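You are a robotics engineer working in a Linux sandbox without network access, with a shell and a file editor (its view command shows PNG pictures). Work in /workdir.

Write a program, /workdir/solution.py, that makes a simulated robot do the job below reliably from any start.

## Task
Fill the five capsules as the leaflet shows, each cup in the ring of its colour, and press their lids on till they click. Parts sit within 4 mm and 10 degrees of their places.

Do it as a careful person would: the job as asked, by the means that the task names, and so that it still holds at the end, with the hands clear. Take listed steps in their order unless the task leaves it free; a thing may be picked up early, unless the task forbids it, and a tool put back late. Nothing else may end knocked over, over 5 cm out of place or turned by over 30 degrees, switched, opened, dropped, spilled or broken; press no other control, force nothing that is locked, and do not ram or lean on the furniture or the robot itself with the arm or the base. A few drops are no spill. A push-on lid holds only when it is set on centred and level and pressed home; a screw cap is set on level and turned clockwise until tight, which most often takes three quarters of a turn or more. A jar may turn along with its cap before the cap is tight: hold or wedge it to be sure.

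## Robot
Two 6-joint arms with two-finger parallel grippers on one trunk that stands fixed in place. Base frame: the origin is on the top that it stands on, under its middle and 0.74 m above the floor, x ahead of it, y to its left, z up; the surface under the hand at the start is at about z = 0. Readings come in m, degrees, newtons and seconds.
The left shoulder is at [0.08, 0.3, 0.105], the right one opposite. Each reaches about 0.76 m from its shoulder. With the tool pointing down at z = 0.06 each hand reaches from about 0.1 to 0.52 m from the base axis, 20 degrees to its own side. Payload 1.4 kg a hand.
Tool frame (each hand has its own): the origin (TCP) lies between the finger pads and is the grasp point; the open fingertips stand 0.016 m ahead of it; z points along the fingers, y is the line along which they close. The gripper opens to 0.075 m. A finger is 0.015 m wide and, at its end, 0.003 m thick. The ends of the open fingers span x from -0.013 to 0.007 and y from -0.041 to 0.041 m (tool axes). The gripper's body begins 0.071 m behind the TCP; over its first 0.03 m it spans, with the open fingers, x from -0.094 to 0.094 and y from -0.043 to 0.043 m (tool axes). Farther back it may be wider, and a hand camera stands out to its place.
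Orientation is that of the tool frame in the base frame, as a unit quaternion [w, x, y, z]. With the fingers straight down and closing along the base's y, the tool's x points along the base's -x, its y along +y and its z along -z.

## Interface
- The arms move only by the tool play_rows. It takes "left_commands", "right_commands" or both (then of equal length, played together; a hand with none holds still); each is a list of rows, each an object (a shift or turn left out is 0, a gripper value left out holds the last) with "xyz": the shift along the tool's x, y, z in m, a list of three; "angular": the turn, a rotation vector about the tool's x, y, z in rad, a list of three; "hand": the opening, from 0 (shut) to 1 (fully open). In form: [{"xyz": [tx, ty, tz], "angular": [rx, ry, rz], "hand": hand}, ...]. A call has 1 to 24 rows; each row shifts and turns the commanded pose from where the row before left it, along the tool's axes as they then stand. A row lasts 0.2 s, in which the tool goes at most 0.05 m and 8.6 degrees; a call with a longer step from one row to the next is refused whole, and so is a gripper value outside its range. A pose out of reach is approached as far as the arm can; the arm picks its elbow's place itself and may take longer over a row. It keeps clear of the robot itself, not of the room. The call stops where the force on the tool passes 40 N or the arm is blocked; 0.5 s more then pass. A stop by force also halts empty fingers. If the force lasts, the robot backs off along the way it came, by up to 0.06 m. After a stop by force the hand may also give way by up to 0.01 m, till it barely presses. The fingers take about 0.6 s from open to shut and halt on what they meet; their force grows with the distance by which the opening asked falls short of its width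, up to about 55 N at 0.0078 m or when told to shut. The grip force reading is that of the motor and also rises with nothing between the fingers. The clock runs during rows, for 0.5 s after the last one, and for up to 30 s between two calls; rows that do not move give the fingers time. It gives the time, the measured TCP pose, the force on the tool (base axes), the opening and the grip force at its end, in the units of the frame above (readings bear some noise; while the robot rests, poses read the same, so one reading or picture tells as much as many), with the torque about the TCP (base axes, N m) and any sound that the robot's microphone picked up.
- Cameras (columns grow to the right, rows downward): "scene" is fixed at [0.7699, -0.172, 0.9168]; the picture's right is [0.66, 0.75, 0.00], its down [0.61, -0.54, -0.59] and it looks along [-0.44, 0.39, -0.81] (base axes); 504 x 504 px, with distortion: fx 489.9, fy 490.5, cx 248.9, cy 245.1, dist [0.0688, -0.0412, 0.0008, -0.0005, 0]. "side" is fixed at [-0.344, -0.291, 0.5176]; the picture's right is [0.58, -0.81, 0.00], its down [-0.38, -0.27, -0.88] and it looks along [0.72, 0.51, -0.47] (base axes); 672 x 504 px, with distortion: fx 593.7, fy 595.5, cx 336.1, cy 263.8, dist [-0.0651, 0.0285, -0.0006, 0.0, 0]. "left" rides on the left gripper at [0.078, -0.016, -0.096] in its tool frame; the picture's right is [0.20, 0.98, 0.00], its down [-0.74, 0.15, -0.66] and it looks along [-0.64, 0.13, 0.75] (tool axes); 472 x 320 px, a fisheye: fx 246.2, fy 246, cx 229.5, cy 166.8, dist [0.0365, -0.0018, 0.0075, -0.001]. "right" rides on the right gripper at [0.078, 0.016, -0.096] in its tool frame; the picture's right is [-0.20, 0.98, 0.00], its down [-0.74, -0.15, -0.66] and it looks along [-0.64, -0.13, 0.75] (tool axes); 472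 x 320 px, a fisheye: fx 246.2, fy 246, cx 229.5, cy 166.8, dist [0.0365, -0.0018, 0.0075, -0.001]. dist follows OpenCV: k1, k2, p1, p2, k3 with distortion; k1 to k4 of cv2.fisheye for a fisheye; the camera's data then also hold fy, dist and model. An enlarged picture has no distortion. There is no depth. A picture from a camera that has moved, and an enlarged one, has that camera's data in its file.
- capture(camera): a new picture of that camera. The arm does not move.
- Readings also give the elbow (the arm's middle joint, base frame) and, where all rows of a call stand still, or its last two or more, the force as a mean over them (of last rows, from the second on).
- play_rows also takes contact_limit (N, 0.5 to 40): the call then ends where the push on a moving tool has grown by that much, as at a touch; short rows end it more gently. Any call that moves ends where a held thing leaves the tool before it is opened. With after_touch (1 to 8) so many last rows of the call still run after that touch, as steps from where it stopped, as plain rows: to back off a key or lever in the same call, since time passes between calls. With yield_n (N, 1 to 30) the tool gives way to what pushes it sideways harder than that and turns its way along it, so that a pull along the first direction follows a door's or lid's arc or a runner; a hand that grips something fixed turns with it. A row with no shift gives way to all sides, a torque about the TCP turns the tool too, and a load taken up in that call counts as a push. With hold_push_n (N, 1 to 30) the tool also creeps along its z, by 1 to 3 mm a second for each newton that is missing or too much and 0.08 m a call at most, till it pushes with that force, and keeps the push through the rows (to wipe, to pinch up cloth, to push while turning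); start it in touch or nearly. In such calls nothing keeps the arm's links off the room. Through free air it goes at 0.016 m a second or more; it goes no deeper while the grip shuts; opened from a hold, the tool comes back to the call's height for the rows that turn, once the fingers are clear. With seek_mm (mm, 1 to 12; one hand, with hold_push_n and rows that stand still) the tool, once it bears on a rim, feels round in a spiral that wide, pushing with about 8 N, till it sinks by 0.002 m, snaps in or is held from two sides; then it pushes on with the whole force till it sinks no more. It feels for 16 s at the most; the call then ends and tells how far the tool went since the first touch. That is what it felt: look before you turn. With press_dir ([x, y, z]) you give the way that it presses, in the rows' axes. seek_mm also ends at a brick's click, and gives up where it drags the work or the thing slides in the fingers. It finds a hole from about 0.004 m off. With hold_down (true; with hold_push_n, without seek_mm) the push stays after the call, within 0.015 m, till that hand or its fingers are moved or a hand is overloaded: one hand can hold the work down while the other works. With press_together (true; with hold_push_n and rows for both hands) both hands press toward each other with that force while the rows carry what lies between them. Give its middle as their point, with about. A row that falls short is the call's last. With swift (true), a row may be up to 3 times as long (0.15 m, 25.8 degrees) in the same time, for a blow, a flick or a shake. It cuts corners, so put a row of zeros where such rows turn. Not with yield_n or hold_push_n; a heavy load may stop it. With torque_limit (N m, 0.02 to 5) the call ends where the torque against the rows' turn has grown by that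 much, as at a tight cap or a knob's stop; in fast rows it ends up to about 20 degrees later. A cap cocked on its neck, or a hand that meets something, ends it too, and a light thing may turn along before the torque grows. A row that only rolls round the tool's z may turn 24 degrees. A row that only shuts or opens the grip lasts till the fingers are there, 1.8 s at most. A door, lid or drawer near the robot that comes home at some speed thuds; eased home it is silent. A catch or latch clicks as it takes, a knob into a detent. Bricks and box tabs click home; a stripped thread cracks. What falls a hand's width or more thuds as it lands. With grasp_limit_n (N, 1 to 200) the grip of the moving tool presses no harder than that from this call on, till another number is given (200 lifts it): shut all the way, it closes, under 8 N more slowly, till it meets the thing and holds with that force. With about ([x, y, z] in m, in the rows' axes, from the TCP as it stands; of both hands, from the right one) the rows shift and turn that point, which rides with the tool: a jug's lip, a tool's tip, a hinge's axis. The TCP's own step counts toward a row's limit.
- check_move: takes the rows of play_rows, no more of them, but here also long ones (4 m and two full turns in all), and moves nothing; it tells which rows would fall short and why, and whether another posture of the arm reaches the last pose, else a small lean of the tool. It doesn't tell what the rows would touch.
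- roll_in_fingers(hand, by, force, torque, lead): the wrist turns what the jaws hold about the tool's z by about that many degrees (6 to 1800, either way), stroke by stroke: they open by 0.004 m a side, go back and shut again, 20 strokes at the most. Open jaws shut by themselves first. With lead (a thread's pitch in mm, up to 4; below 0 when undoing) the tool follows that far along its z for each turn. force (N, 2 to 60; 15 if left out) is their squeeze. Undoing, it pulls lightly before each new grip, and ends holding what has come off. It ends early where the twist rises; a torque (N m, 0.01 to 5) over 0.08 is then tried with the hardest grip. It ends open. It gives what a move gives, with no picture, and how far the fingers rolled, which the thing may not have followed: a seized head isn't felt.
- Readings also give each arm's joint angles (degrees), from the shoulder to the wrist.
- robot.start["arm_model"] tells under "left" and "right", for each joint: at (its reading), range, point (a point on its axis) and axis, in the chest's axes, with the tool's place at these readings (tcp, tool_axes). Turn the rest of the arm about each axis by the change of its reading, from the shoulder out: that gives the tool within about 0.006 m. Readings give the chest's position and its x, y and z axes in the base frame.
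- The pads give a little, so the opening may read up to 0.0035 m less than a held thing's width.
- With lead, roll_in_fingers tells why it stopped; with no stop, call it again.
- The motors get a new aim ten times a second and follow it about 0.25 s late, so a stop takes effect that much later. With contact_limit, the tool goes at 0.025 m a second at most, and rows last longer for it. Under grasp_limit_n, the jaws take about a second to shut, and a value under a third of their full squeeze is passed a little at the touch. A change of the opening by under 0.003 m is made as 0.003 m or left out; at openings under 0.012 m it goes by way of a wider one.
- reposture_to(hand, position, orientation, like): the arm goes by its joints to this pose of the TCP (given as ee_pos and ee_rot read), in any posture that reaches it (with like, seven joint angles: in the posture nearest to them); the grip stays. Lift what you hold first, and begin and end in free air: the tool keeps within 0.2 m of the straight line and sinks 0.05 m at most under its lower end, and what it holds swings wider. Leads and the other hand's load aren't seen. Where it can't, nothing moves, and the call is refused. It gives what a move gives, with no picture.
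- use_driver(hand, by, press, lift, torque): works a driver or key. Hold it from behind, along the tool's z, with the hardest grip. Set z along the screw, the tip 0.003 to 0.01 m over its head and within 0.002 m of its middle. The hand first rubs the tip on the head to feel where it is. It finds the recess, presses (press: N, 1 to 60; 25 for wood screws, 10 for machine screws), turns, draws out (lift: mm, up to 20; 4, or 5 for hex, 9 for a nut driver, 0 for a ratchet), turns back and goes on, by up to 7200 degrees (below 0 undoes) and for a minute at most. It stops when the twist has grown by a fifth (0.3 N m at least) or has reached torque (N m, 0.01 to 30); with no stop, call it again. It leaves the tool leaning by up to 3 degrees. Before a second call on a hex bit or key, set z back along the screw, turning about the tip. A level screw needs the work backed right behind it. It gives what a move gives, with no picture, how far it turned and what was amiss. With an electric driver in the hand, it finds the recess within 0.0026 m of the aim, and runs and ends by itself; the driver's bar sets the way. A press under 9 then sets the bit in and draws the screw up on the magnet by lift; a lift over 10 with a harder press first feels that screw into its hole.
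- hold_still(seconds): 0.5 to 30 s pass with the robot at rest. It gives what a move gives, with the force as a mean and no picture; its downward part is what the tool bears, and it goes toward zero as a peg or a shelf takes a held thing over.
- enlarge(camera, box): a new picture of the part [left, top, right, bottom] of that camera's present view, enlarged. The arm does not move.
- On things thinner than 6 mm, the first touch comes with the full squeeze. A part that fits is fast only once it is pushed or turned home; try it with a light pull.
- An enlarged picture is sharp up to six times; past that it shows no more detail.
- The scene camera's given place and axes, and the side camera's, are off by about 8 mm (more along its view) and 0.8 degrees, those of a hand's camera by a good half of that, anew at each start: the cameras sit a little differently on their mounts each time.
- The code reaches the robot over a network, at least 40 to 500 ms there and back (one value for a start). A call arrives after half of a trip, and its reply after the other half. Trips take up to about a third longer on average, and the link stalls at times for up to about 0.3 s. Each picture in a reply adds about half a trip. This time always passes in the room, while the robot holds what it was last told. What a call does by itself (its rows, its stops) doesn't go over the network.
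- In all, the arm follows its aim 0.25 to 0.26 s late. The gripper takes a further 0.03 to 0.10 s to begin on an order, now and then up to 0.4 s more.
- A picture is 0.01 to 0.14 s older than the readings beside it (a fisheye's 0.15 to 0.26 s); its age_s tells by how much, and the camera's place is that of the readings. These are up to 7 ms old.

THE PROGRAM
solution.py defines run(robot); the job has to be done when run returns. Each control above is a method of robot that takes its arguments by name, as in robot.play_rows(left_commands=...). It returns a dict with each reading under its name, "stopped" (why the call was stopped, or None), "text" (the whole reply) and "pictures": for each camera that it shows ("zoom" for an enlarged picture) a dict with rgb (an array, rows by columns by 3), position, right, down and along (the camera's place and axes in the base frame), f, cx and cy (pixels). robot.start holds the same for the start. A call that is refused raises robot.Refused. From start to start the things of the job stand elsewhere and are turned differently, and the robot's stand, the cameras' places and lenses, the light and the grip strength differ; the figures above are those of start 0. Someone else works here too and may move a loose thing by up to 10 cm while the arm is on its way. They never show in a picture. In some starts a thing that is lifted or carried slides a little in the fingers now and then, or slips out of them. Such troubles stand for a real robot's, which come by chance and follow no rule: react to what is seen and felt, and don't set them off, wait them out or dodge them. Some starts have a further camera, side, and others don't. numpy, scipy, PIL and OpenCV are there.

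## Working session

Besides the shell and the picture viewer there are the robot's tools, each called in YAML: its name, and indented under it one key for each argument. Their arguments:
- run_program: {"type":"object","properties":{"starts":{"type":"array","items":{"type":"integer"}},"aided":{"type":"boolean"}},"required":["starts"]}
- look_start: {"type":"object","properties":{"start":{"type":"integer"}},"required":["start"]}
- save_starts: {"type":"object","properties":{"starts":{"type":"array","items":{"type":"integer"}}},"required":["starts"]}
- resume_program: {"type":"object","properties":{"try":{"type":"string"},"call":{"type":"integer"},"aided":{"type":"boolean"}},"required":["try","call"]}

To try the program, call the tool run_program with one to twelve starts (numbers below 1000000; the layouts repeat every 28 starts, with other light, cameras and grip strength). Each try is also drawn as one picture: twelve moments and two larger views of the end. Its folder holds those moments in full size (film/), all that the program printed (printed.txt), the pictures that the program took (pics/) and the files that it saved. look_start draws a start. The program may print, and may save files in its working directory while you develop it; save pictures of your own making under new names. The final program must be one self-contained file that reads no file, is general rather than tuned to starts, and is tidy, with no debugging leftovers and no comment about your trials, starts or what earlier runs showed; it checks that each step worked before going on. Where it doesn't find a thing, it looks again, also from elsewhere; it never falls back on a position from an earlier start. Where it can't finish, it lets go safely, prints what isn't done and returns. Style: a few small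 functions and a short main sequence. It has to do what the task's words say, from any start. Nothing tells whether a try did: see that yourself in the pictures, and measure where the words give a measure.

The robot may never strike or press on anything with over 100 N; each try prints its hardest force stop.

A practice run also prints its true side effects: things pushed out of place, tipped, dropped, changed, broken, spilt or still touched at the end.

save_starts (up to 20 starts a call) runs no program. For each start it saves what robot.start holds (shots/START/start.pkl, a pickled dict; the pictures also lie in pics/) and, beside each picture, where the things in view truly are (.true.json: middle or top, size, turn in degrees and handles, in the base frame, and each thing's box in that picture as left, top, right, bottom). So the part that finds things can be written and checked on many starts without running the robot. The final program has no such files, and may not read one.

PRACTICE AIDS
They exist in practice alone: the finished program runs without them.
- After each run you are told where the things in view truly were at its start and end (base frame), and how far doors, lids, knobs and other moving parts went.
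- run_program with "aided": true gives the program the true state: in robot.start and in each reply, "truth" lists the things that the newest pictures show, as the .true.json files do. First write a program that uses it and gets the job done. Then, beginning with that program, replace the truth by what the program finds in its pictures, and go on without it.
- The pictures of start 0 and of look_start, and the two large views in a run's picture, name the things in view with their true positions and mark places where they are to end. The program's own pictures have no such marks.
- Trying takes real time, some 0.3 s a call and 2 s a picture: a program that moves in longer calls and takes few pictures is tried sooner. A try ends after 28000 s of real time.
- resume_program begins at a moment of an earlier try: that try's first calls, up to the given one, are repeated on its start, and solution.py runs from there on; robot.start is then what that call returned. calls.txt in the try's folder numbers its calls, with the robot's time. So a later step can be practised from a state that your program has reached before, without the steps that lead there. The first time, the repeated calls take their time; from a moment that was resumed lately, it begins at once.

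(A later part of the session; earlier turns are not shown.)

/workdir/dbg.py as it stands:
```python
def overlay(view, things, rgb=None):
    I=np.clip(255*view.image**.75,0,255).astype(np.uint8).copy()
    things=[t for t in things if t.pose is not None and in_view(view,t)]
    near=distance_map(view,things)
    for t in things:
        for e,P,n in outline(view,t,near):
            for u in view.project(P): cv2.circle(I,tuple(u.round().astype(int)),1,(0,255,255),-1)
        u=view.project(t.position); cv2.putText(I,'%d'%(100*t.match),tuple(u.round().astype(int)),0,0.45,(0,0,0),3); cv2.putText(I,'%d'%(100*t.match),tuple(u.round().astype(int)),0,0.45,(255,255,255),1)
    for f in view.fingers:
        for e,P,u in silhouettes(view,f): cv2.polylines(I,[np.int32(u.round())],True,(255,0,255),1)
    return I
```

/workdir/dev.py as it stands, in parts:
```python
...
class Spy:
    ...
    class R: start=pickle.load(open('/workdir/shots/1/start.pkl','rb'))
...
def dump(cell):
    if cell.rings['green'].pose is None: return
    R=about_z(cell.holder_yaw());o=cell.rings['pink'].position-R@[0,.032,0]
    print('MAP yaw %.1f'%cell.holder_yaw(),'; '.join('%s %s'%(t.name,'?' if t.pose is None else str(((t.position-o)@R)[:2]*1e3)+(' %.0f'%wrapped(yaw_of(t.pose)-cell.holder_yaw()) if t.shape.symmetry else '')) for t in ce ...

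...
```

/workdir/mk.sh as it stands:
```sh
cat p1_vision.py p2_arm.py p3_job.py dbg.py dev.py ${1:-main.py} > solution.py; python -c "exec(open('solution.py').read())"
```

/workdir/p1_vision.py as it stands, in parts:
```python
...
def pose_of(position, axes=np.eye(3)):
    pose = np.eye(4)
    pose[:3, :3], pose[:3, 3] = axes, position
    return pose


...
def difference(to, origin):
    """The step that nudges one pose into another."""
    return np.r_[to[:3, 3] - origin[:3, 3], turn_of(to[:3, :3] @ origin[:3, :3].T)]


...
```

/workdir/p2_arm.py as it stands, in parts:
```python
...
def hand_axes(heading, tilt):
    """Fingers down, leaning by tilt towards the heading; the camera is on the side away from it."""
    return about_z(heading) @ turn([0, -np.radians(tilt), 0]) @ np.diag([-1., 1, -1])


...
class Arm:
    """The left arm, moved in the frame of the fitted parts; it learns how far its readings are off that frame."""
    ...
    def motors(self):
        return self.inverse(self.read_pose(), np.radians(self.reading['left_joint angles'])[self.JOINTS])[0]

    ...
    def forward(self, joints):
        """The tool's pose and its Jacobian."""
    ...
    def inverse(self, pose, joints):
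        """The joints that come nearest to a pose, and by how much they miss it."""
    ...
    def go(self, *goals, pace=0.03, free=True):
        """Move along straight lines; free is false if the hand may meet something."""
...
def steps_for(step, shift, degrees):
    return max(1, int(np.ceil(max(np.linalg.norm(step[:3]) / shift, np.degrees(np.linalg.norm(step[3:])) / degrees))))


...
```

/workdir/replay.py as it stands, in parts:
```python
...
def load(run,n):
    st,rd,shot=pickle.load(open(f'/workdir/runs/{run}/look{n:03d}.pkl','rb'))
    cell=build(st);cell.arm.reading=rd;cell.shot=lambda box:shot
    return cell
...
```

View /workdir/v/b.png

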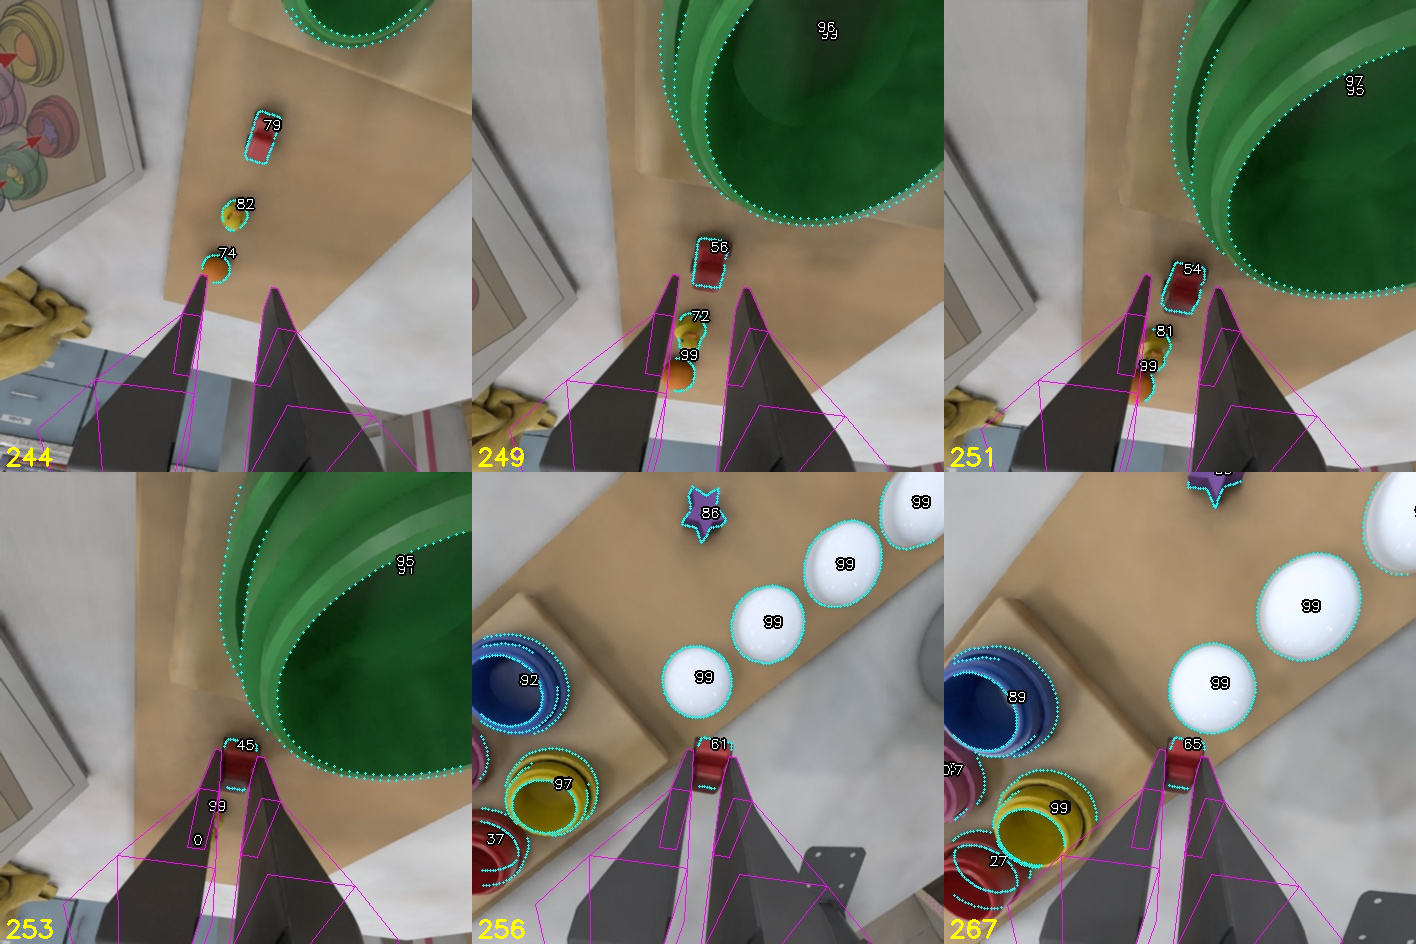

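View /workdir/v/a.png

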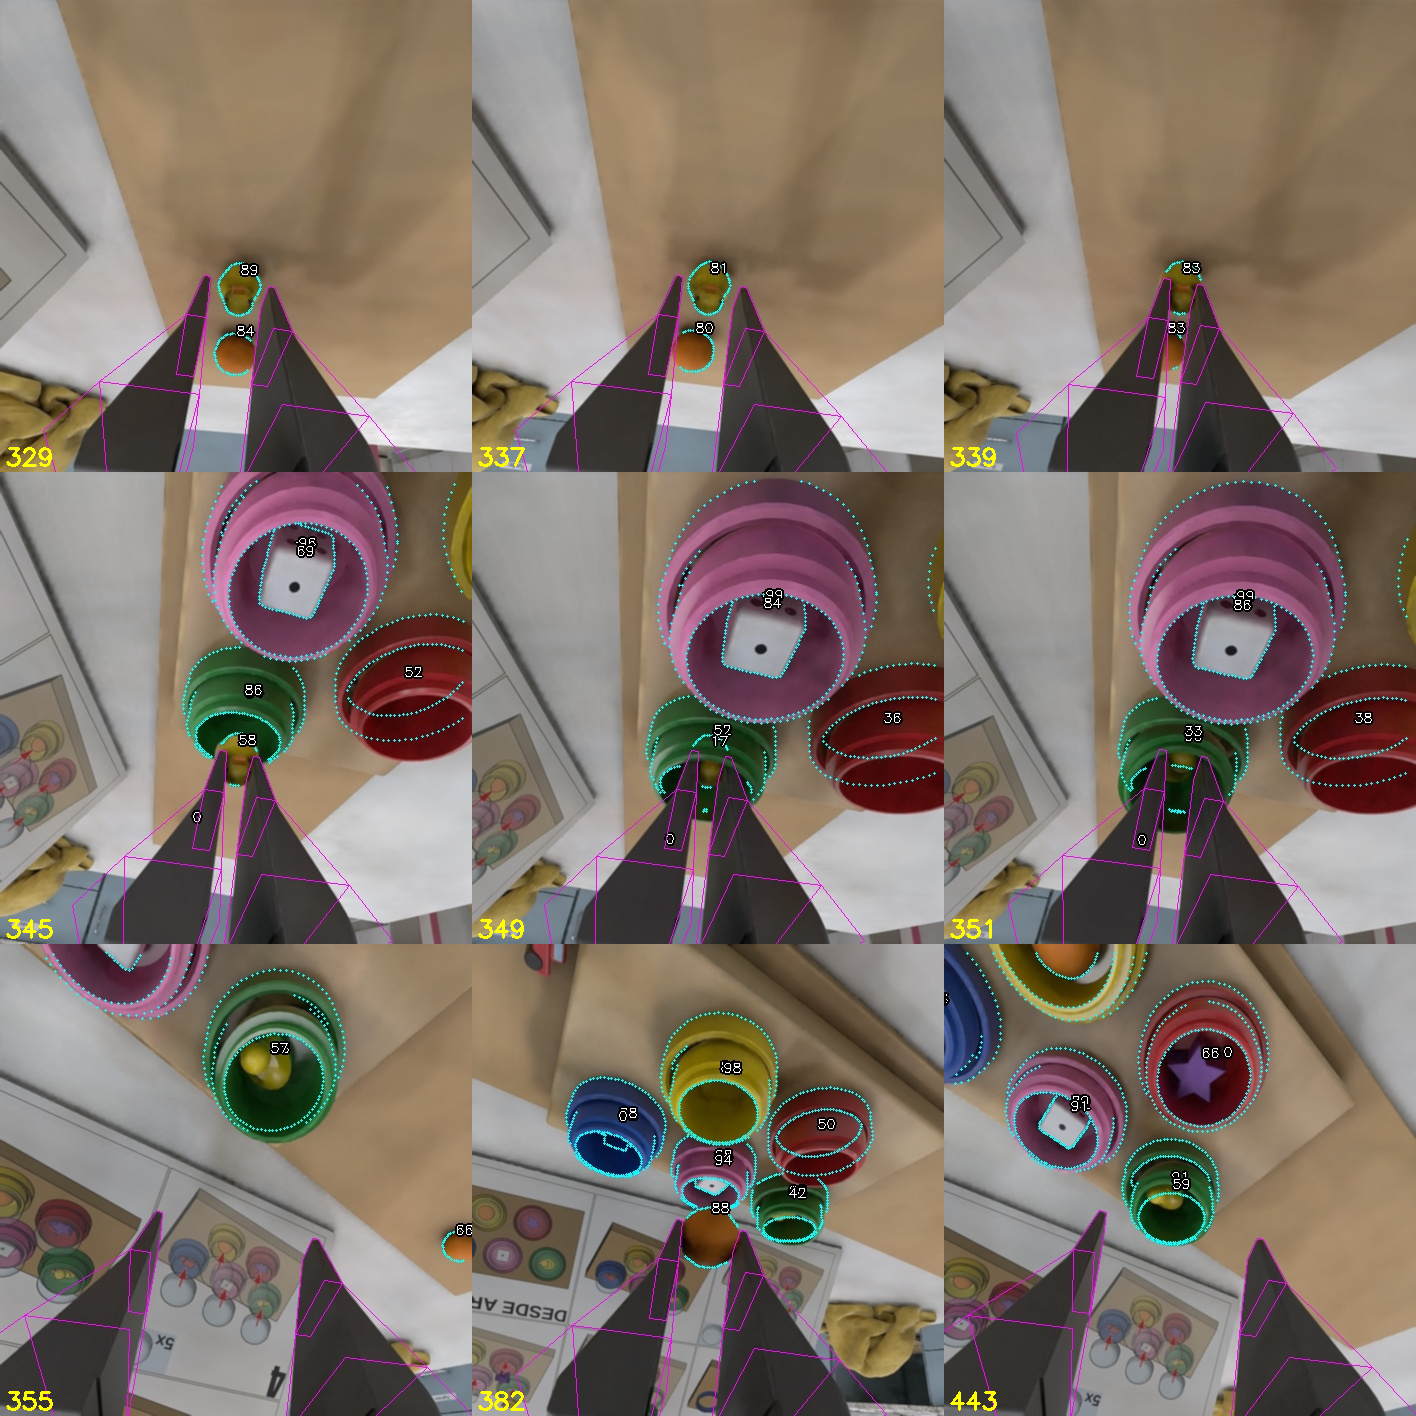

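```bash
cd /workdir && cp main.py old/main_toys.py && cat > main.py <<'EOF'
def raw(arm,qs,log,tag,**k):
    rows=[]
    for q in qs:
        c=arm.forward(q)[0];st=difference(c,arm.command)
        sh,an=st.reshape(2,3)@arm.command[:3,:3]
        rows.append({'xyz':sh.tolist(),'angular':an.tolist()});arm.command=c
    arm.reading=r=arm.robot.play_rows(left_commands=rows,**k)
    log.append(dict(tag=tag,qs=np.array(qs),m=arm.motors(),r={k:v for k,v in r.items() if k not in('pictures','text')}))
def run(robot):
    arm=Arm(robot);rng=np.random.default_rng(int(abs(robot.start['left_ee_pos'][0])*1e4))
    arm.go(pose_of([.38,.3,.14],hand_axes(0,10)))
    arm.go(pose_of([.37,.14,.135],hand_axes(-28,18)))
    q0=arm.inverse(arm.command,arm.rest)[0];log=[];R=np.radians
    raw(arm,[q0],log,'init');q=q0.copy()
    # slow creep
    for way in(1,-1,1):
        for i in range(25 if len(log)<5 else 40):
            q=q+way*R(.1)*np.array([1,-1,1,-1,1,-1])*1.2;raw(arm,[q],log,'creep')
    # random steps
    for i in range(260):
        n=rng.choice([1,1,2,4,8]);t=q0+R(rng.uniform(-2.3,2.3,6));raw(arm,[q+(t-q)*(k+1)/n for k in range(n)]+[t]*rng.choice([0,0,2]),log,'step');q=t
        if i%10==0: raw(arm,[q]*5,log,'rest')
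    pickle.dump((log,robot.start['arm_model'],robot.start['chest position']),open('log.pkl','wb'))
    print(len(log))
EOF
sh mk.sh
```

```text
(no output)
```

run_program:
  starts: [1,4]

```text
start 1: the program crashed; ended at 276 s after 221 calls; force stops 0; side effects: none; picture: runs/015_start1/film.png
truly, at the start (base frame, m): capsule holder middle [0.368, 0.141, 0.024], turned -135.0 degrees; green capsule cup middle [0.54, 0.367, 0.021], turned -135.0 degrees; toy duck middle [0.549, 0.269, 0.017], turned -135.0 degrees; pink capsule cup middle [0.637, 0.357, 0.021], turned -135.0 degrees; toy die middle [0.284, 0.004, 0.015], turned -135.0 degrees; blue capsule cup middle [0.583, 0.411, 0.021], turned -135.0 degrees; toy car middle [0.506, 0.226, 0.014], turned -135.0 degrees; red capsule cup middle [0.452, 0.279, 0.021], turned -135.0 degrees; star eraser middle [0.241, -0.041, 0.014], turned -135.0 degrees; yellow capsule cup middle [0.496, 0.323, 0.021], turned -135.0 degrees; bouncy ball middle [0.593, 0.313, 0.017], turned -135.0 degrees; clear capsule lid middle [0.152, -0.128, 0.019], turned -135.0 degrees; clear capsule lid middle [0.23, 0.057, 0.019], turned -135.0 degrees; clear capsule lid middle [0.186, 0.013, 0.019], turned -135.0 degrees; clear capsule lid middle [0.142, -0.03, 0.019], turned -135.0 degrees; clear capsule lid middle [0.098, -0.074, 0.019], turned -135.0 degrees
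truly, at the end (base frame, m): capsule holder middle [0.368, 0.141, 0.024], turned -135.0 degrees; green capsule cup middle [0.54, 0.367, 0.021], turned -135.0 degrees; toy duck middle [0.549, 0.269, 0.017], turned -135.0 degrees; pink capsule cup middle [0.637, 0.357, 0.021], turned -135.0 degrees; toy die middle [0.284, 0.004, 0.015], turned -135.0 degrees; blue capsule cup middle [0.583, 0.411, 0.021], turned -135.0 degrees; toy car middle [0.506, 0.226, 0.014], turned -135.0 degrees; red capsule cup middle [0.452, 0.279, 0.021], turned -135.0 degrees; star eraser middle [0.241, -0.041, 0.014], turned -135.0 degrees; yellow capsule cup middle [0.496, 0.323, 0.021], turned -135.0 degrees; bouncy ball middle [0.593, 0.313, 0.017], turned -135.0 degrees; clear capsule lid middle [0.152, -0.128, 0.019], turned -135.0 degrees; clear capsule lid middle [0.23, 0.057, 0.019], turned -135.0 degrees; clear capsule lid middle [0.186, 0.013, 0.019], turned -135.0 degrees; clear capsule lid middle [0.142, -0.03, 0.019], turned -135.0 degrees; clear capsule lid middle [0.098, -0.074, 0.019], turned -135.0 degrees
Traceback (most recent call last):
  File "solution.py", line 971, in run
    n=rng.choice([1,1,2,4,8]);t=q0+R(rng.uniform(-2.3,2.3,6));raw(arm,[q+(t-q)*(k+1)/n for k in range(n)]+[t]*rng.choice([0,0,2]),log,'step');q=t
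                                                              ~~~^^^^^^^^^^^^^^^^^^^^^^^^^^^^^^^^^^^^^^^^^^^^^^^^^^^^^^^^^^^^^^^^^^^^^^^^^^^^
  File "solution.py", line 957, in raw
    arm.reading=r=arm.robot.play_rows(left_commands=rows,**k)
                  ~~~~~~~~~~~~~~~~~~~^^^^^^^^^^^^^^^^^^^^^^^^
Refused: row 1 steps farther than a row can; nothing moved

start 4: the program crashed; ended at 90 s after 109 calls; force stops 0; side effects: none; picture: runs/015_start4/film.png
truly, at the start (base frame, m): capsule holder middle [0.368, 0.141, 0.024], turned -135.0 degrees; green capsule cup middle [0.54, 0.367, 0.021], turned -135.0 degrees; toy duck middle [0.549, 0.269, 0.017], turned -135.0 degrees; pink capsule cup middle [0.637, 0.357, 0.021], turned -135.0 degrees; toy die middle [0.284, 0.004, 0.015], turned -135.0 degrees; blue capsule cup middle [0.583, 0.411, 0.021], turned -135.0 degrees; toy car middle [0.506, 0.226, 0.014], turned -135.0 degrees; red capsule cup middle [0.452, 0.279, 0.021], turned -135.0 degrees; star eraser middle [0.241, -0.041, 0.014], turned -135.0 degrees; yellow capsule cup middle [0.496, 0.323, 0.021], turned -135.0 degrees; bouncy ball middle [0.593, 0.313, 0.017], turned -135.0 degrees; clear capsule lid middle [0.152, -0.128, 0.019], turned -135.0 degrees; clear capsule lid middle [0.23, 0.057, 0.019], turned -135.0 degrees; clear capsule lid middle [0.186, 0.013, 0.019], turned -135.0 degrees; clear capsule lid middle [0.142, -0.03, 0.019], turned -135.0 degrees; clear capsule lid middle [0.098, -0.074, 0.019], turned -135.0 degrees
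truly, at the end (base frame, m): capsule holder middle [0.368, 0.141, 0.024], turned -135.0 degrees; green capsule cup middle [0.54, 0.367, 0.021], turned -135.0 degrees; toy duck middle [0.549, 0.269, 0.017], turned -135.0 degrees; pink capsule cup middle [0.637, 0.357, 0.021], turned -135.0 degrees; toy die middle [0.284, 0.004, 0.015], turned -135.0 degrees; blue capsule cup middle [0.583, 0.411, 0.021], turned -135.0 degrees; toy car middle [0.506, 0.226, 0.014], turned -135.0 degrees; red capsule cup middle [0.452, 0.279, 0.021], turned -135.0 degrees; star eraser middle [0.241, -0.041, 0.014], turned -135.0 degrees; yellow capsule cup middle [0.496, 0.323, 0.021], turned -135.0 degrees; bouncy ball middle [0.593, 0.313, 0.017], turned -135.0 degrees; clear capsule lid middle [0.152, -0.128, 0.019], turned -135.0 degrees; clear capsule lid middle [0.23, 0.057, 0.019], turned -135.0 degrees; clear capsule lid middle [0.186, 0.013, 0.019], turned -135.0 degrees; clear capsule lid middle [0.142, -0.03, 0.019], turned -135.0 degrees; clear capsule lid middle [0.098, -0.074, 0.019], turned -135.0 degrees
Traceback (most recent call last):
  File "solution.py", line 971, in run
    n=rng.choice([1,1,2,4,8]);t=q0+R(rng.uniform(-2.3,2.3,6));raw(arm,[q+(t-q)*(k+1)/n for k in range(n)]+[t]*rng.choice([0,0,2]),log,'step');q=t
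                                                              ~~~^^^^^^^^^^^^^^^^^^^^^^^^^^^^^^^^^^^^^^^^^^^^^^^^^^^^^^^^^^^^^^^^^^^^^^^^^^^^
  File "solution.py", line 957, in raw
    arm.reading=r=arm.robot.play_rows(left_commands=rows,**k)
                  ~~~~~~~~~~~~~~~~~~~^^^^^^^^^^^^^^^^^^^^^^^^
Refused: row 1 steps farther than a row can; nothing moved
```

```bash
cd /workdir && python - <<'EOF'
s=open('main.py').read()
s=s.replace("t=q0+R(rng.uniform(-2.3,2.3,6));raw","t=q0+R(rng.uniform(-2.5,2.5,6));n=max(n,steps_for(difference(arm.forward(t)[0],arm.command),.045,8));raw")
open('main.py','w').write(s)
EOF
sh mk.sh
```

```text
(no output)
```

run_program:
  starts: [1]

```text
start 1: the program ran to its end; ended at 541 s after 394 calls; force stops 0; side effects: none; picture: runs/016_start1/film.png
truly, at the start (base frame, m): capsule holder middle [0.368, 0.141, 0.024], turned -135.0 degrees; green capsule cup middle [0.54, 0.367, 0.021], turned -135.0 degrees; toy duck middle [0.549, 0.269, 0.017], turned -135.0 degrees; pink capsule cup middle [0.637, 0.357, 0.021], turned -135.0 degrees; toy die middle [0.284, 0.004, 0.015], turned -135.0 degrees; blue capsule cup middle [0.583, 0.411, 0.021], turned -135.0 degrees; toy car middle [0.506, 0.226, 0.014], turned -135.0 degrees; red capsule cup middle [0.452, 0.279, 0.021], turned -135.0 degrees; star eraser middle [0.241, -0.041, 0.014], turned -135.0 degrees; yellow capsule cup middle [0.496, 0.323, 0.021], turned -135.0 degrees; bouncy ball middle [0.593, 0.313, 0.017], turned -135.0 degrees; clear capsule lid middle [0.152, -0.128, 0.019], turned -135.0 degrees; clear capsule lid middle [0.23, 0.057, 0.019], turned -135.0 degrees; clear capsule lid middle [0.186, 0.013, 0.019], turned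 -135.0 degrees; clear capsule lid middle [0.142, -0.03, 0.019], turned -135.0 degrees; clear capsule lid middle [0.098, -0.074, 0.019], turned -135.0 degrees
truly, at the end (base frame, m): capsule holder middle [0.368, 0.141, 0.024], turned -135.0 degrees; green capsule cup middle [0.54, 0.367, 0.021], turned -135.0 degrees; toy duck middle [0.549, 0.269, 0.017], turned -135.0 degrees; pink capsule cup middle [0.637, 0.357, 0.021], turned -135.0 degrees; toy die middle [0.284, 0.004, 0.015], turned -135.0 degrees; blue capsule cup middle [0.583, 0.411, 0.021], turned -135.0 degrees; toy car middle [0.506, 0.226, 0.014], turned -135.0 degrees; red capsule cup middle [0.452, 0.279, 0.021], turned -135.0 degrees; star eraser middle [0.241, -0.041, 0.014], turned -135.0 degrees; yellow capsule cup middle [0.496, 0.323, 0.021], turned -135.0 degrees; bouncy ball middle [0.593, 0.313, 0.017], turned -135.0 degrees; clear capsule lid middle [0.152, -0.128, 0.019], turned -135.0 degrees; clear capsule lid middle [0.23, 0.057, 0.019], turned -135.0 degrees; clear capsule lid middle [0.186, 0.013, 0.019], turned -135.0 degrees; clear capsule lid middle [0.142, -0.03, 0.019], turned -135.0 degrees; clear capsule lid middle [0.098, -0.074, 0.019], turned -135.0 degrees
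392
```

```bash
cd /workdir && cat > fr.py <<'EOF'
import pickle,numpy as np
exec(''.join(open(f).read() for f in('p1_vision.py','p2_arm.py')))
np.set_printoptions(precision=2,suppress=True,linewidth=200)
log,model,chest=pickle.load(open('runs/016_start1/log.pkl','rb'))
class R: start=dict(log[0]['r'],arm_model=model,**{'chest position':chest})
arm=Arm(R)
Q=np.degrees([l['qs'][-1] for l in log]);M=np.degrees([l['m'] for l in log]);J=np.array([l['r']['left_joint angles'] for l in log])[:,[0,1,3,4,5,6]]
tag=np.array([l['tag'] for l in log]);N=np.array([len(l['qs']) for l in log])
W=np.array([l['r']['left_contact_force']+l['r']['left_ft_torque'] for l in log])
T=np.array([arm.forward(np.radians(m))[1].T@w for m,w in zip(M,W)])
if __name__=='__main__':
    print('J-M',(J-M).mean(0),(J-M).std(0));print(log[5]['r'])
    for j in range(6):
        p=np.polyfit(np.radians(Q-M)[:,j],T[:,j],1);print(j,p,np.std(T[:,j]-np.polyval(p,np.radians(Q-M)[:,j])))
    import PIL.Image,PIL.ImageDraw
    I=np.full((1200,1500,3),255,np.uint8)
    def pl(r,c,x,y,xr,yr,col=None,line=False):
        u=c*500+10+(x-xr[0])/(xr[1]-xr[0])*480;v=r*200+195-(y-yr[0])/(yr[1]-yr[0])*190
        cv2.rectangle(I,(c*500+10,r*200+5),(c*500+490,r*200+195),(200,200,200))
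        for g in np.arange(np.ceil(yr[0]),yr[1],.5): 
            vv=int(r*200+195-(g-yr[0])/(yr[1]-yr[0])*190);cv2.line(I,(c*500+10,vv),(c*500+490,vv),(235,235,235) if g else (150,150,150))
        for k,(a,b) in enumerate(zip(u,v)): cv2.circle(I,(int(a),int(b)),2,(0,0,0) if col is None else col[k],-1)
    cr=np.where(tag=='creep')[0];st=np.where(tag=='step')[0]
    cols={1:(0,0,255),2:(0,160,0),3:(0,0,255),4:(255,0,0),6:(255,0,0),8:(0,0,0),10:(0,0,0)}
    for j in range(6):
        pl(j,0,np.arange(len(cr))*1.,(Q-J)[cr,j],(0,len(cr)),(-2,2))
        pl(j,1,(J[st]-J[st-1])[:,j],(Q-J)[st,j],(-4,4),(-2,2),[cols.get(n,(0,0,0)) for n in N[st]])
        pl(j,2,(Q-J)[:,j],T[:,j],(-2,2),(-np.abs(T[:,j]).max(),np.abs(T[:,j]).max()))
    cv2.imwrite('v/a.png',I)
    re=np.where(tag=='rest')[0];print('rest move',np.abs(M[re]-M[re-1]).mean(0),np.abs(M[re]-M[re-1]).max(0))
EOF
python fr.py
```

```text
J-M [ 0.    0.04 -0.05  0.02  0.    0.  ] [0.04 0.06 0.08 0.07 0.06 0.06]
{'stopped': None, 'time': 9.9, 'left_ee_pos': [0.373, 0.1375, 0.1339], 'left_ee_rot': [0.156, 0.248, 0.955, -0.035], 'left_contact_force': [-1.1, 1.0, -0.8], 'left_ft_torque': [0.0, 0.06, 0.0], 'left_opening': 0.0751, 'left_grip_force': 0.0, 'left_joint angles': [27.7, 10.2, 0.0, 91.1, 60.3, 90.1, -1.4], 'left_elbow': [0.1188, 0.2691, 0.3651], 'right_ee_pos': [0.3082, -0.293, 0.1248], 'right_ee_rot': [0.0, 0.004, 1.0, 0.009], 'right_contact_force': [-0.8, 0.3, -0.1], 'right_ft_torque': [-0.03, -0.03, 0.0], 'right_opening': 0.0751, 'right_grip_force': 0.0, 'right_joint angles': [0.7, 4.3, 0.0, 100.2, 75.4, 89.0, 1.1], 'right_elbow': [0.1, -0.2991, 0.368], "left joints allow a turn about the tool's z of": [120.0, -120.0], 'chest position': [0.0001, -0.0001, 0.1051], 'chest axes': [[1.0, 0.0, 0.0], [0.0, 1.0, 0.0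], [0.0, 0.0, 1.0]]}
0 [-13.87   0.03] 0.19618696716069775
1 [0.34 0.07] 0.3604732798128611
2 [-33.29  -0.17] 0.40399982748738533
3 [ 4.18 -0.04] 0.4682876366484968
4 [-0.84  0.  ] 0.10489174865921828
5 [-1.54  0.01] 0.03637105121286493
rest move [0.03 0.04 0.08 0.09 0.1  0.07] [0.11 0.14 0.3  0.38 0.29 0.5 ]
```

View /workdir/v/a.png

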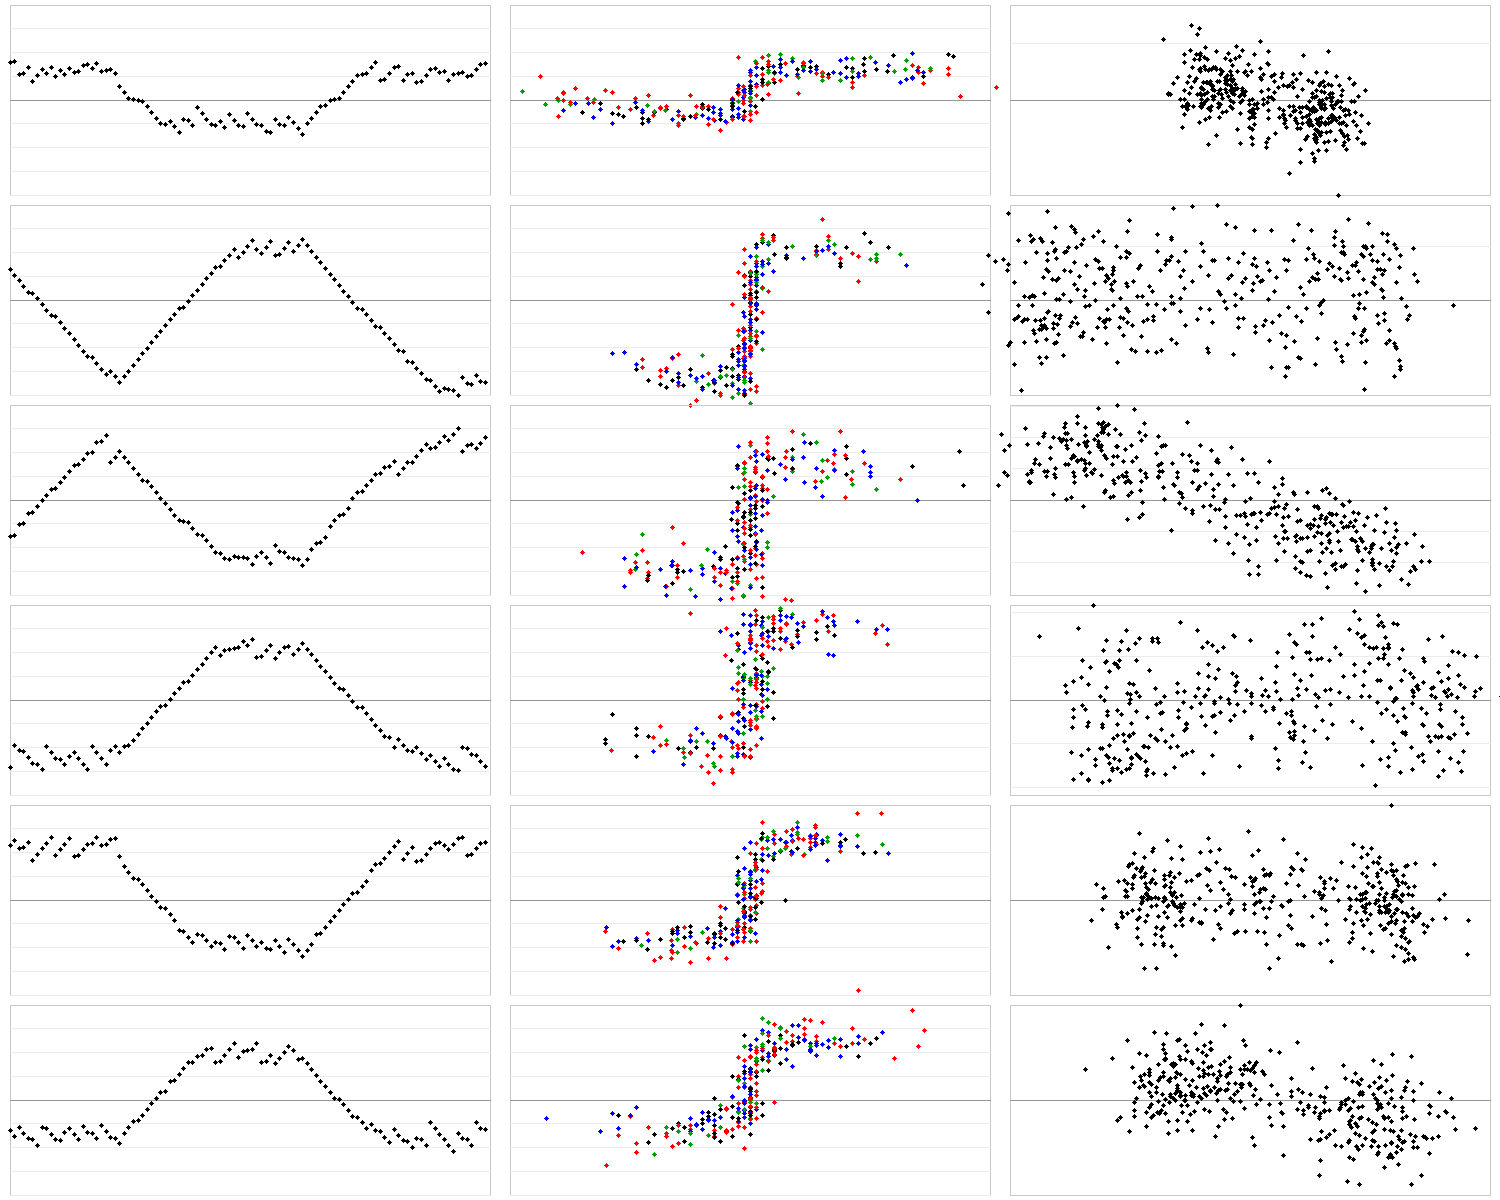

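```bash
cd /workdir && cat > t9.py <<'EOF'
from fr import *
cr=np.where(tag=='creep')[0]
for i in cr[48:66]: print(i,M[i]-M[i-1],J[i]-J[i-1],Q[i]-M[i])
print()
re=np.where(tag=='rest')[0]
for i in re[:14]: print(i,N[i-1],'rest',M[i]-M[i-1],'prev',M[i-1]-M[i-2],'lag',Q[i]-M[i])
EOF
python t9.py
```

```text
49 [-0.37  0.1  -0.15  0.07 -0.44 -0.07] [-0.4  0.  -0.1  0.1 -0.4  0. ] [-0.3   0.91 -1.24  1.06 -0.72  1.1 ]
50 [-0.06 -0.02 -0.09  0.08 -0.13 -0.03] [ 0.   0.  -0.2  0.1 -0.1  0. ] [-0.36  1.05 -1.27  1.1  -0.71  1.25]
51 [-0.    0.23 -0.18  0.07  0.04  0.36] [ 0.   0.3 -0.1  0.1  0.   0.4] [-0.48  0.94 -1.21  1.15 -0.86  1.01]
52 [-0.06 -0.02  0.04 -0.01  0.02  0.2 ] [-0.1  0.  -0.1  0.   0.   0. ] [-0.55  1.08 -1.37  1.28 -1.01  0.93]
53 [-0.27 -0.09 -0.01  0.05 -0.27  0.03] [-0.4  0.  -0.1  0.2 -0.4  0.1] [-0.4   1.29 -1.48  1.35 -0.86  1.02]
54 [-0.08  0.1  -0.13  0.11 -0.14  0.06] [0.  0.  0.  0.  0.  0.1] [-0.44  1.31 -1.47  1.36 -0.84  1.08]
55 [-0.01  0.37 -0.49  0.73  0.12  0.12] [ 0.   0.3 -0.3  0.5  0.   0. ] [-0.55  1.06 -1.11  0.74 -1.07  1.08]
56 [-0.15  0.08  0.07 -0.22 -0.3   0.38] [-0.1  0.2 -0.2  0.1 -0.2  0.5] [-0.52  1.11 -1.3   1.09 -0.89  0.82]
57 [ 0.    0.14 -0.21  0.17 -0.01  0.12] [0.  0.  0.  0.  0.  0.1] [-0.64  1.08 -1.21  1.03 -1.    0.83]
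58 [-0.08  0.02 -0.05  0.05 -0.02 -0.04] [-0.1  0.   0.   0.  -0.1  0. ] [-0.68  1.19 -1.29  1.11 -1.1   0.99]
59 [-0.41  0.4  -0.43  0.43 -0.34  0.38] [-0.4  0.4 -0.5  0.4 -0.3  0.3] [-0.39  0.9  -0.97  0.8  -0.89  0.73]
60 [-0.03 -0.08  0.09 -0.12  0.01 -0.03] [0.  0.1 0.  0.  0.  0. ] [-0.48  1.11 -1.19  1.04 -1.02  0.88]
61 [-0.04  0.02 -0.05  0.03 -0.01 -0.04] [-0.1  0.  -0.1  0.   0.   0. ] [-0.56  1.21 -1.26  1.13 -1.13  1.04]
62 [-0.31  0.16 -0.21  0.18 -0.43  0.1 ] [-0.3  0.   0.   0.1 -0.4  0. ] [-0.37  1.17 -1.17  1.07 -0.82  1.07]
63 [-0.05  0.19  0.    0.16 -0.07  0.1 ] [ 0.   0.3 -0.1  0.3  0.   0.2] [-0.44  1.11 -1.29  1.03 -0.87  1.08]
64 [-0.    0.02 -0.02  0.01  0.06  0.35] [ 0.   0.  -0.1  0.   0.   0.3] [-0.55  1.21 -1.39  1.14 -1.05  0.85]
65 [-0.01 -0.   -0.02  0.02  0.02  0.1 ] [0.  0.  0.  0.  0.  0.1] [-0.67  1.33 -1.49  1.25 -1.19  0.87]
66 [-0.01  0.02 -0.05  0.03 -0.   -0.01] [-0.1  0.   0.   0.   0.   0. ] [-0.54  1.19 -1.33  1.1  -1.07  0.75]

107 6 rest [-0.02  0.04 -0.09  0.05 -0.01 -0.02] prev [-0.22  0.24 -1.26  0.08  0.03  0.46] lag [-0.37  0.76 -1.34 -0.73  0.03  0.84]
118 2 rest [ 0.03 -0.    0.13  0.04  0.2   0.  ] prev [ 1.86  1.2   1.34  0.79  1.87 -0.32] lag [0.77 1.31 0.37 1.65 1.15 0.09]
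129 2 rest [-0.03  0.05 -0.1   0.11 -0.25  0.02] prev [ 0.   -0.92  0.34 -0.24 -1.15 -0.08] lag [ 0.2  -1.67  0.41  0.07 -0.57  0.32]
140 1 rest [-0.04 -0.1   0.02 -0.06 -0.09 -0.02] prev [ 1.3  -1.8   0.28 -0.31  0.02 -0.14] lag [ 0.48 -1.15 -1.21 -0.24  0.99 -0.44]
151 2 rest [ 0.01  0.09 -0.08  0.11 -0.    0.15] prev [ 0.81  0.08  1.37 -0.21 -0.12  0.27] lag [0.43 0.86 0.4  0.35 0.12 0.73]
162 1 rest [ 0.04  0.   -0.01  0.38  0.18  0.12] prev [-0.32 -1.14 -0.05  0.72  0.41 -0.02] lag [ 0.01 -1.11 -1.06  1.75  1.18  0.85]
173 1 rest [-0.01  0.14  0.3  -0.36  0.29 -0.29] prev [-0.8   1.92  0.72 -1.61  1.08 -1.29] lag [-0.12  0.78  0.54 -0.48  1.28 -0.5 ]
184 4 rest [-0.11  0.01 -0.01 -0.05 -0.26 -0.07] prev [ 0.09 -0.03  2.71  0.01  0.43  0.  ] lag [ 0.01 -0.82  0.04 -0.52  0.55 -0.17]
195 6 rest [-0.04 -0.05  0.06 -0.01 -0.01 -0.03] prev [-2.06 -0.1   1.18 -0.24  1.82 -0.14] lag [-0.35 -1.27  0.54  1.24  1.12 -0.03]
206 3 rest [ 0.03 -0.05  0.01 -0.05  0.16  0.12] prev [-0.07  0.14 -0.59  0.54 -0.16 -0.04] lag [-0.38 -0.75 -1.82  1.75  0.07 -0.04]
217 4 rest [-0.02 -0.04  0.12 -0.08 -0.01 -0.02] prev [-0.55  1.45  0.59  0.3   1.17 -0.65] lag [-0.21  1.    0.54  1.42  1.26 -0.39]
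228 1 rest [-0.07 -0.06  0.09 -0.02 -0.    0.07] prev [-0.73 -0.06  0.07  0.99  0.74  0.14] lag [-0.41 -1.06 -0.58  1.67  1.03  0.58]
239 10 rest [ 0.05 -0.03 -0.03 -0.02  0.15  0.02] prev [-2.06 -1.29 -1.24  1.4  -0.07  0.18] lag [-0.38 -1.59 -1.48  1.4  -0.38 -0.34]
250 3 rest [-0.02 -0.04  0.12 -0.08 -0.01 -0.02] prev [-2.18  0.07  0.2  -0.12 -0.26 -2.02] lag [-0.18  0.4   0.84 -0.41 -0.55 -0.36]
```

```bash
cd /workdir && cat > t9.py <<'EOF'
from fr import *
D=np.r_[np.zeros((1,6)),np.diff(J,axis=0)];L=Q-J
edges=[1,106,140,175,210,245,280,315,350,392]
for a,b in zip(edges,edges[1:]):
    o=[];h=[]
    for j in range(6):
        p=[L[i,j] for i in range(a,b) if D[i,j]>.25];n=[L[i,j] for i in range(a,b) if D[i,j]<-.25]
        o.append((np.mean(p)+np.mean(n))/2);h.append((np.mean(p)-np.mean(n))/2)
    print(a,'centre',np.array(o),'half',np.array(h))
# scatter by row count, after settling
for j in range(6):
    out=[]
    for ns in([1,2],[3,4],[6,8,10]):
        r=[]
        for s in(1,-1):
            x=np.array([L[i,j] for i in range(106,392) if s*D[i,j]>.3 and N[i] in ns and tag[i]=='step']);r+=[x.mean(),x.std()]
        out.append(str(np.array(r)))
    print(j,*out)
EOF
python t9.py
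```

```text
1 centre [ 0.06 -0.32 -0.15 -0.06  0.08  0.11] half [0.38 1.3  0.93 0.97 0.86 0.71]
106 centre [ 0.17 -0.26 -0.37  0.11  0.31  0.24] half [0.39 1.28 0.96 1.19 0.97 0.8 ]
140 centre [ 0.22 -0.16 -0.21  0.13  0.27  0.13] half [0.36 1.32 1.07 0.98 1.01 0.93]
175 centre [ 0.2  -0.29 -0.37  0.24  0.25  0.24] half [0.44 1.22 1.12 1.17 1.02 0.82]
210 centre [ 0.17 -0.31 -0.32  0.24  0.13  0.34] half [0.45 1.29 0.91 1.1  1.01 0.93]
245 centre [ 0.12 -0.29 -0.43  0.16  0.12  0.38] half [0.4  1.26 1.06 0.97 1.04 0.82]
280 centre [ 0.18 -0.38 -0.44  0.65  0.15  0.36] half [0.42 1.32 1.03 1.08 1.01 0.93]
315 centre [ 0.25 -0.25 -0.41  0.34  0.15  0.49] half [0.35 1.29 0.99 0.97 0.98 0.9 ]
350 centre [ 0.3  -0.34 -0.55  0.46  0.07  0.53] half [0.42 1.28 1.07 0.88 1.   0.84]
0 [ 0.61  0.19 -0.12  0.23] [ 0.6   0.21 -0.23  0.16] [ 0.65  0.15 -0.29  0.13]
1 [ 1.02  0.31 -1.62  0.33] [ 0.94  0.24 -1.38  0.44] [ 1.01  0.21 -1.62  0.2 ]
2 [ 0.77  0.36 -1.44  0.39] [ 0.56  0.32 -1.5   0.31] [ 0.82  0.2  -1.42  0.34]
3 [ 1.58  0.34 -0.92  0.76] [ 1.47  0.25 -0.66  0.61] [ 1.21  0.53 -0.63  0.68]
4 [ 1.33  0.22 -0.96  0.29] [ 1.18  0.17 -0.77  0.19] [ 1.02  0.28 -0.73  0.14]
5 [ 1.36  0.41 -0.68  0.34] [ 1.19  0.21 -0.47  0.17] [ 1.1   0.15 -0.49  0.23]
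```

```bash
cd /workdir && ls shots/1 shots/1/pics start0/pics; python - <<'EOF'
import json
d=json.load(open('shots/1/pics/000_scene.true.json'))
x=d if isinstance(d,list) else d.get('things',d)
print(type(d), list(d)[:8] if isinstance(d,dict) else '')
for t in x[:40]:
    if any(k in str(t.get('name','')) for k in('ball','duck','holder','leaflet','green')) : print(json.dumps(t)[:700])
EOF
```

```text
shots/1:
pics
start.pkl

shots/1/pics:
000_left.json
000_left.png
000_left.true.json
000_right.json
000_right.png
000_right.true.json
000_scene.json
000_scene.png
000_scene.true.json
000_side.json
000_side.png
000_side.true.json

start0/pics:
000_left.json
000_left.png
000_right.json
000_right.png
000_scene.json
000_scene.png
000_side.json
000_side.png
<class 'dict'> ['time_s', 'things']
{"name": "capsule holder", "centre": [0.368, 0.141, 0.024], "size": [0.215, 0.135, 0.035], "yaw": -135.0, "tilt": 0, "foot_top_z": [0.006, 0.041], "box": [169, 263, 302, 354]}
{"name": "green capsule cup", "centre": [0.54, 0.367, 0.021], "size": [0.048, 0.048, 0.029], "yaw": -135.0, "tilt": 0, "foot_top_z": [0.006, 0.035], "box": [377, 320, 406, 348]}
{"name": "toy duck", "centre": [0.549, 0.269, 0.017], "size": [0.023, 0.018, 0.022], "yaw": -135.0, "tilt": 0, "foot_top_z": [0.006, 0.028], "box": [337, 352, 352, 366]}
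{"name": "bouncy ball", "centre": [0.593, 0.313, 0.017], "size": [0.024, 0.024, 0.023], "yaw": -135.0, "tilt": 0, "foot_top_z": [0.006, 0.029], "box": [374, 363, 389, 378]}
```

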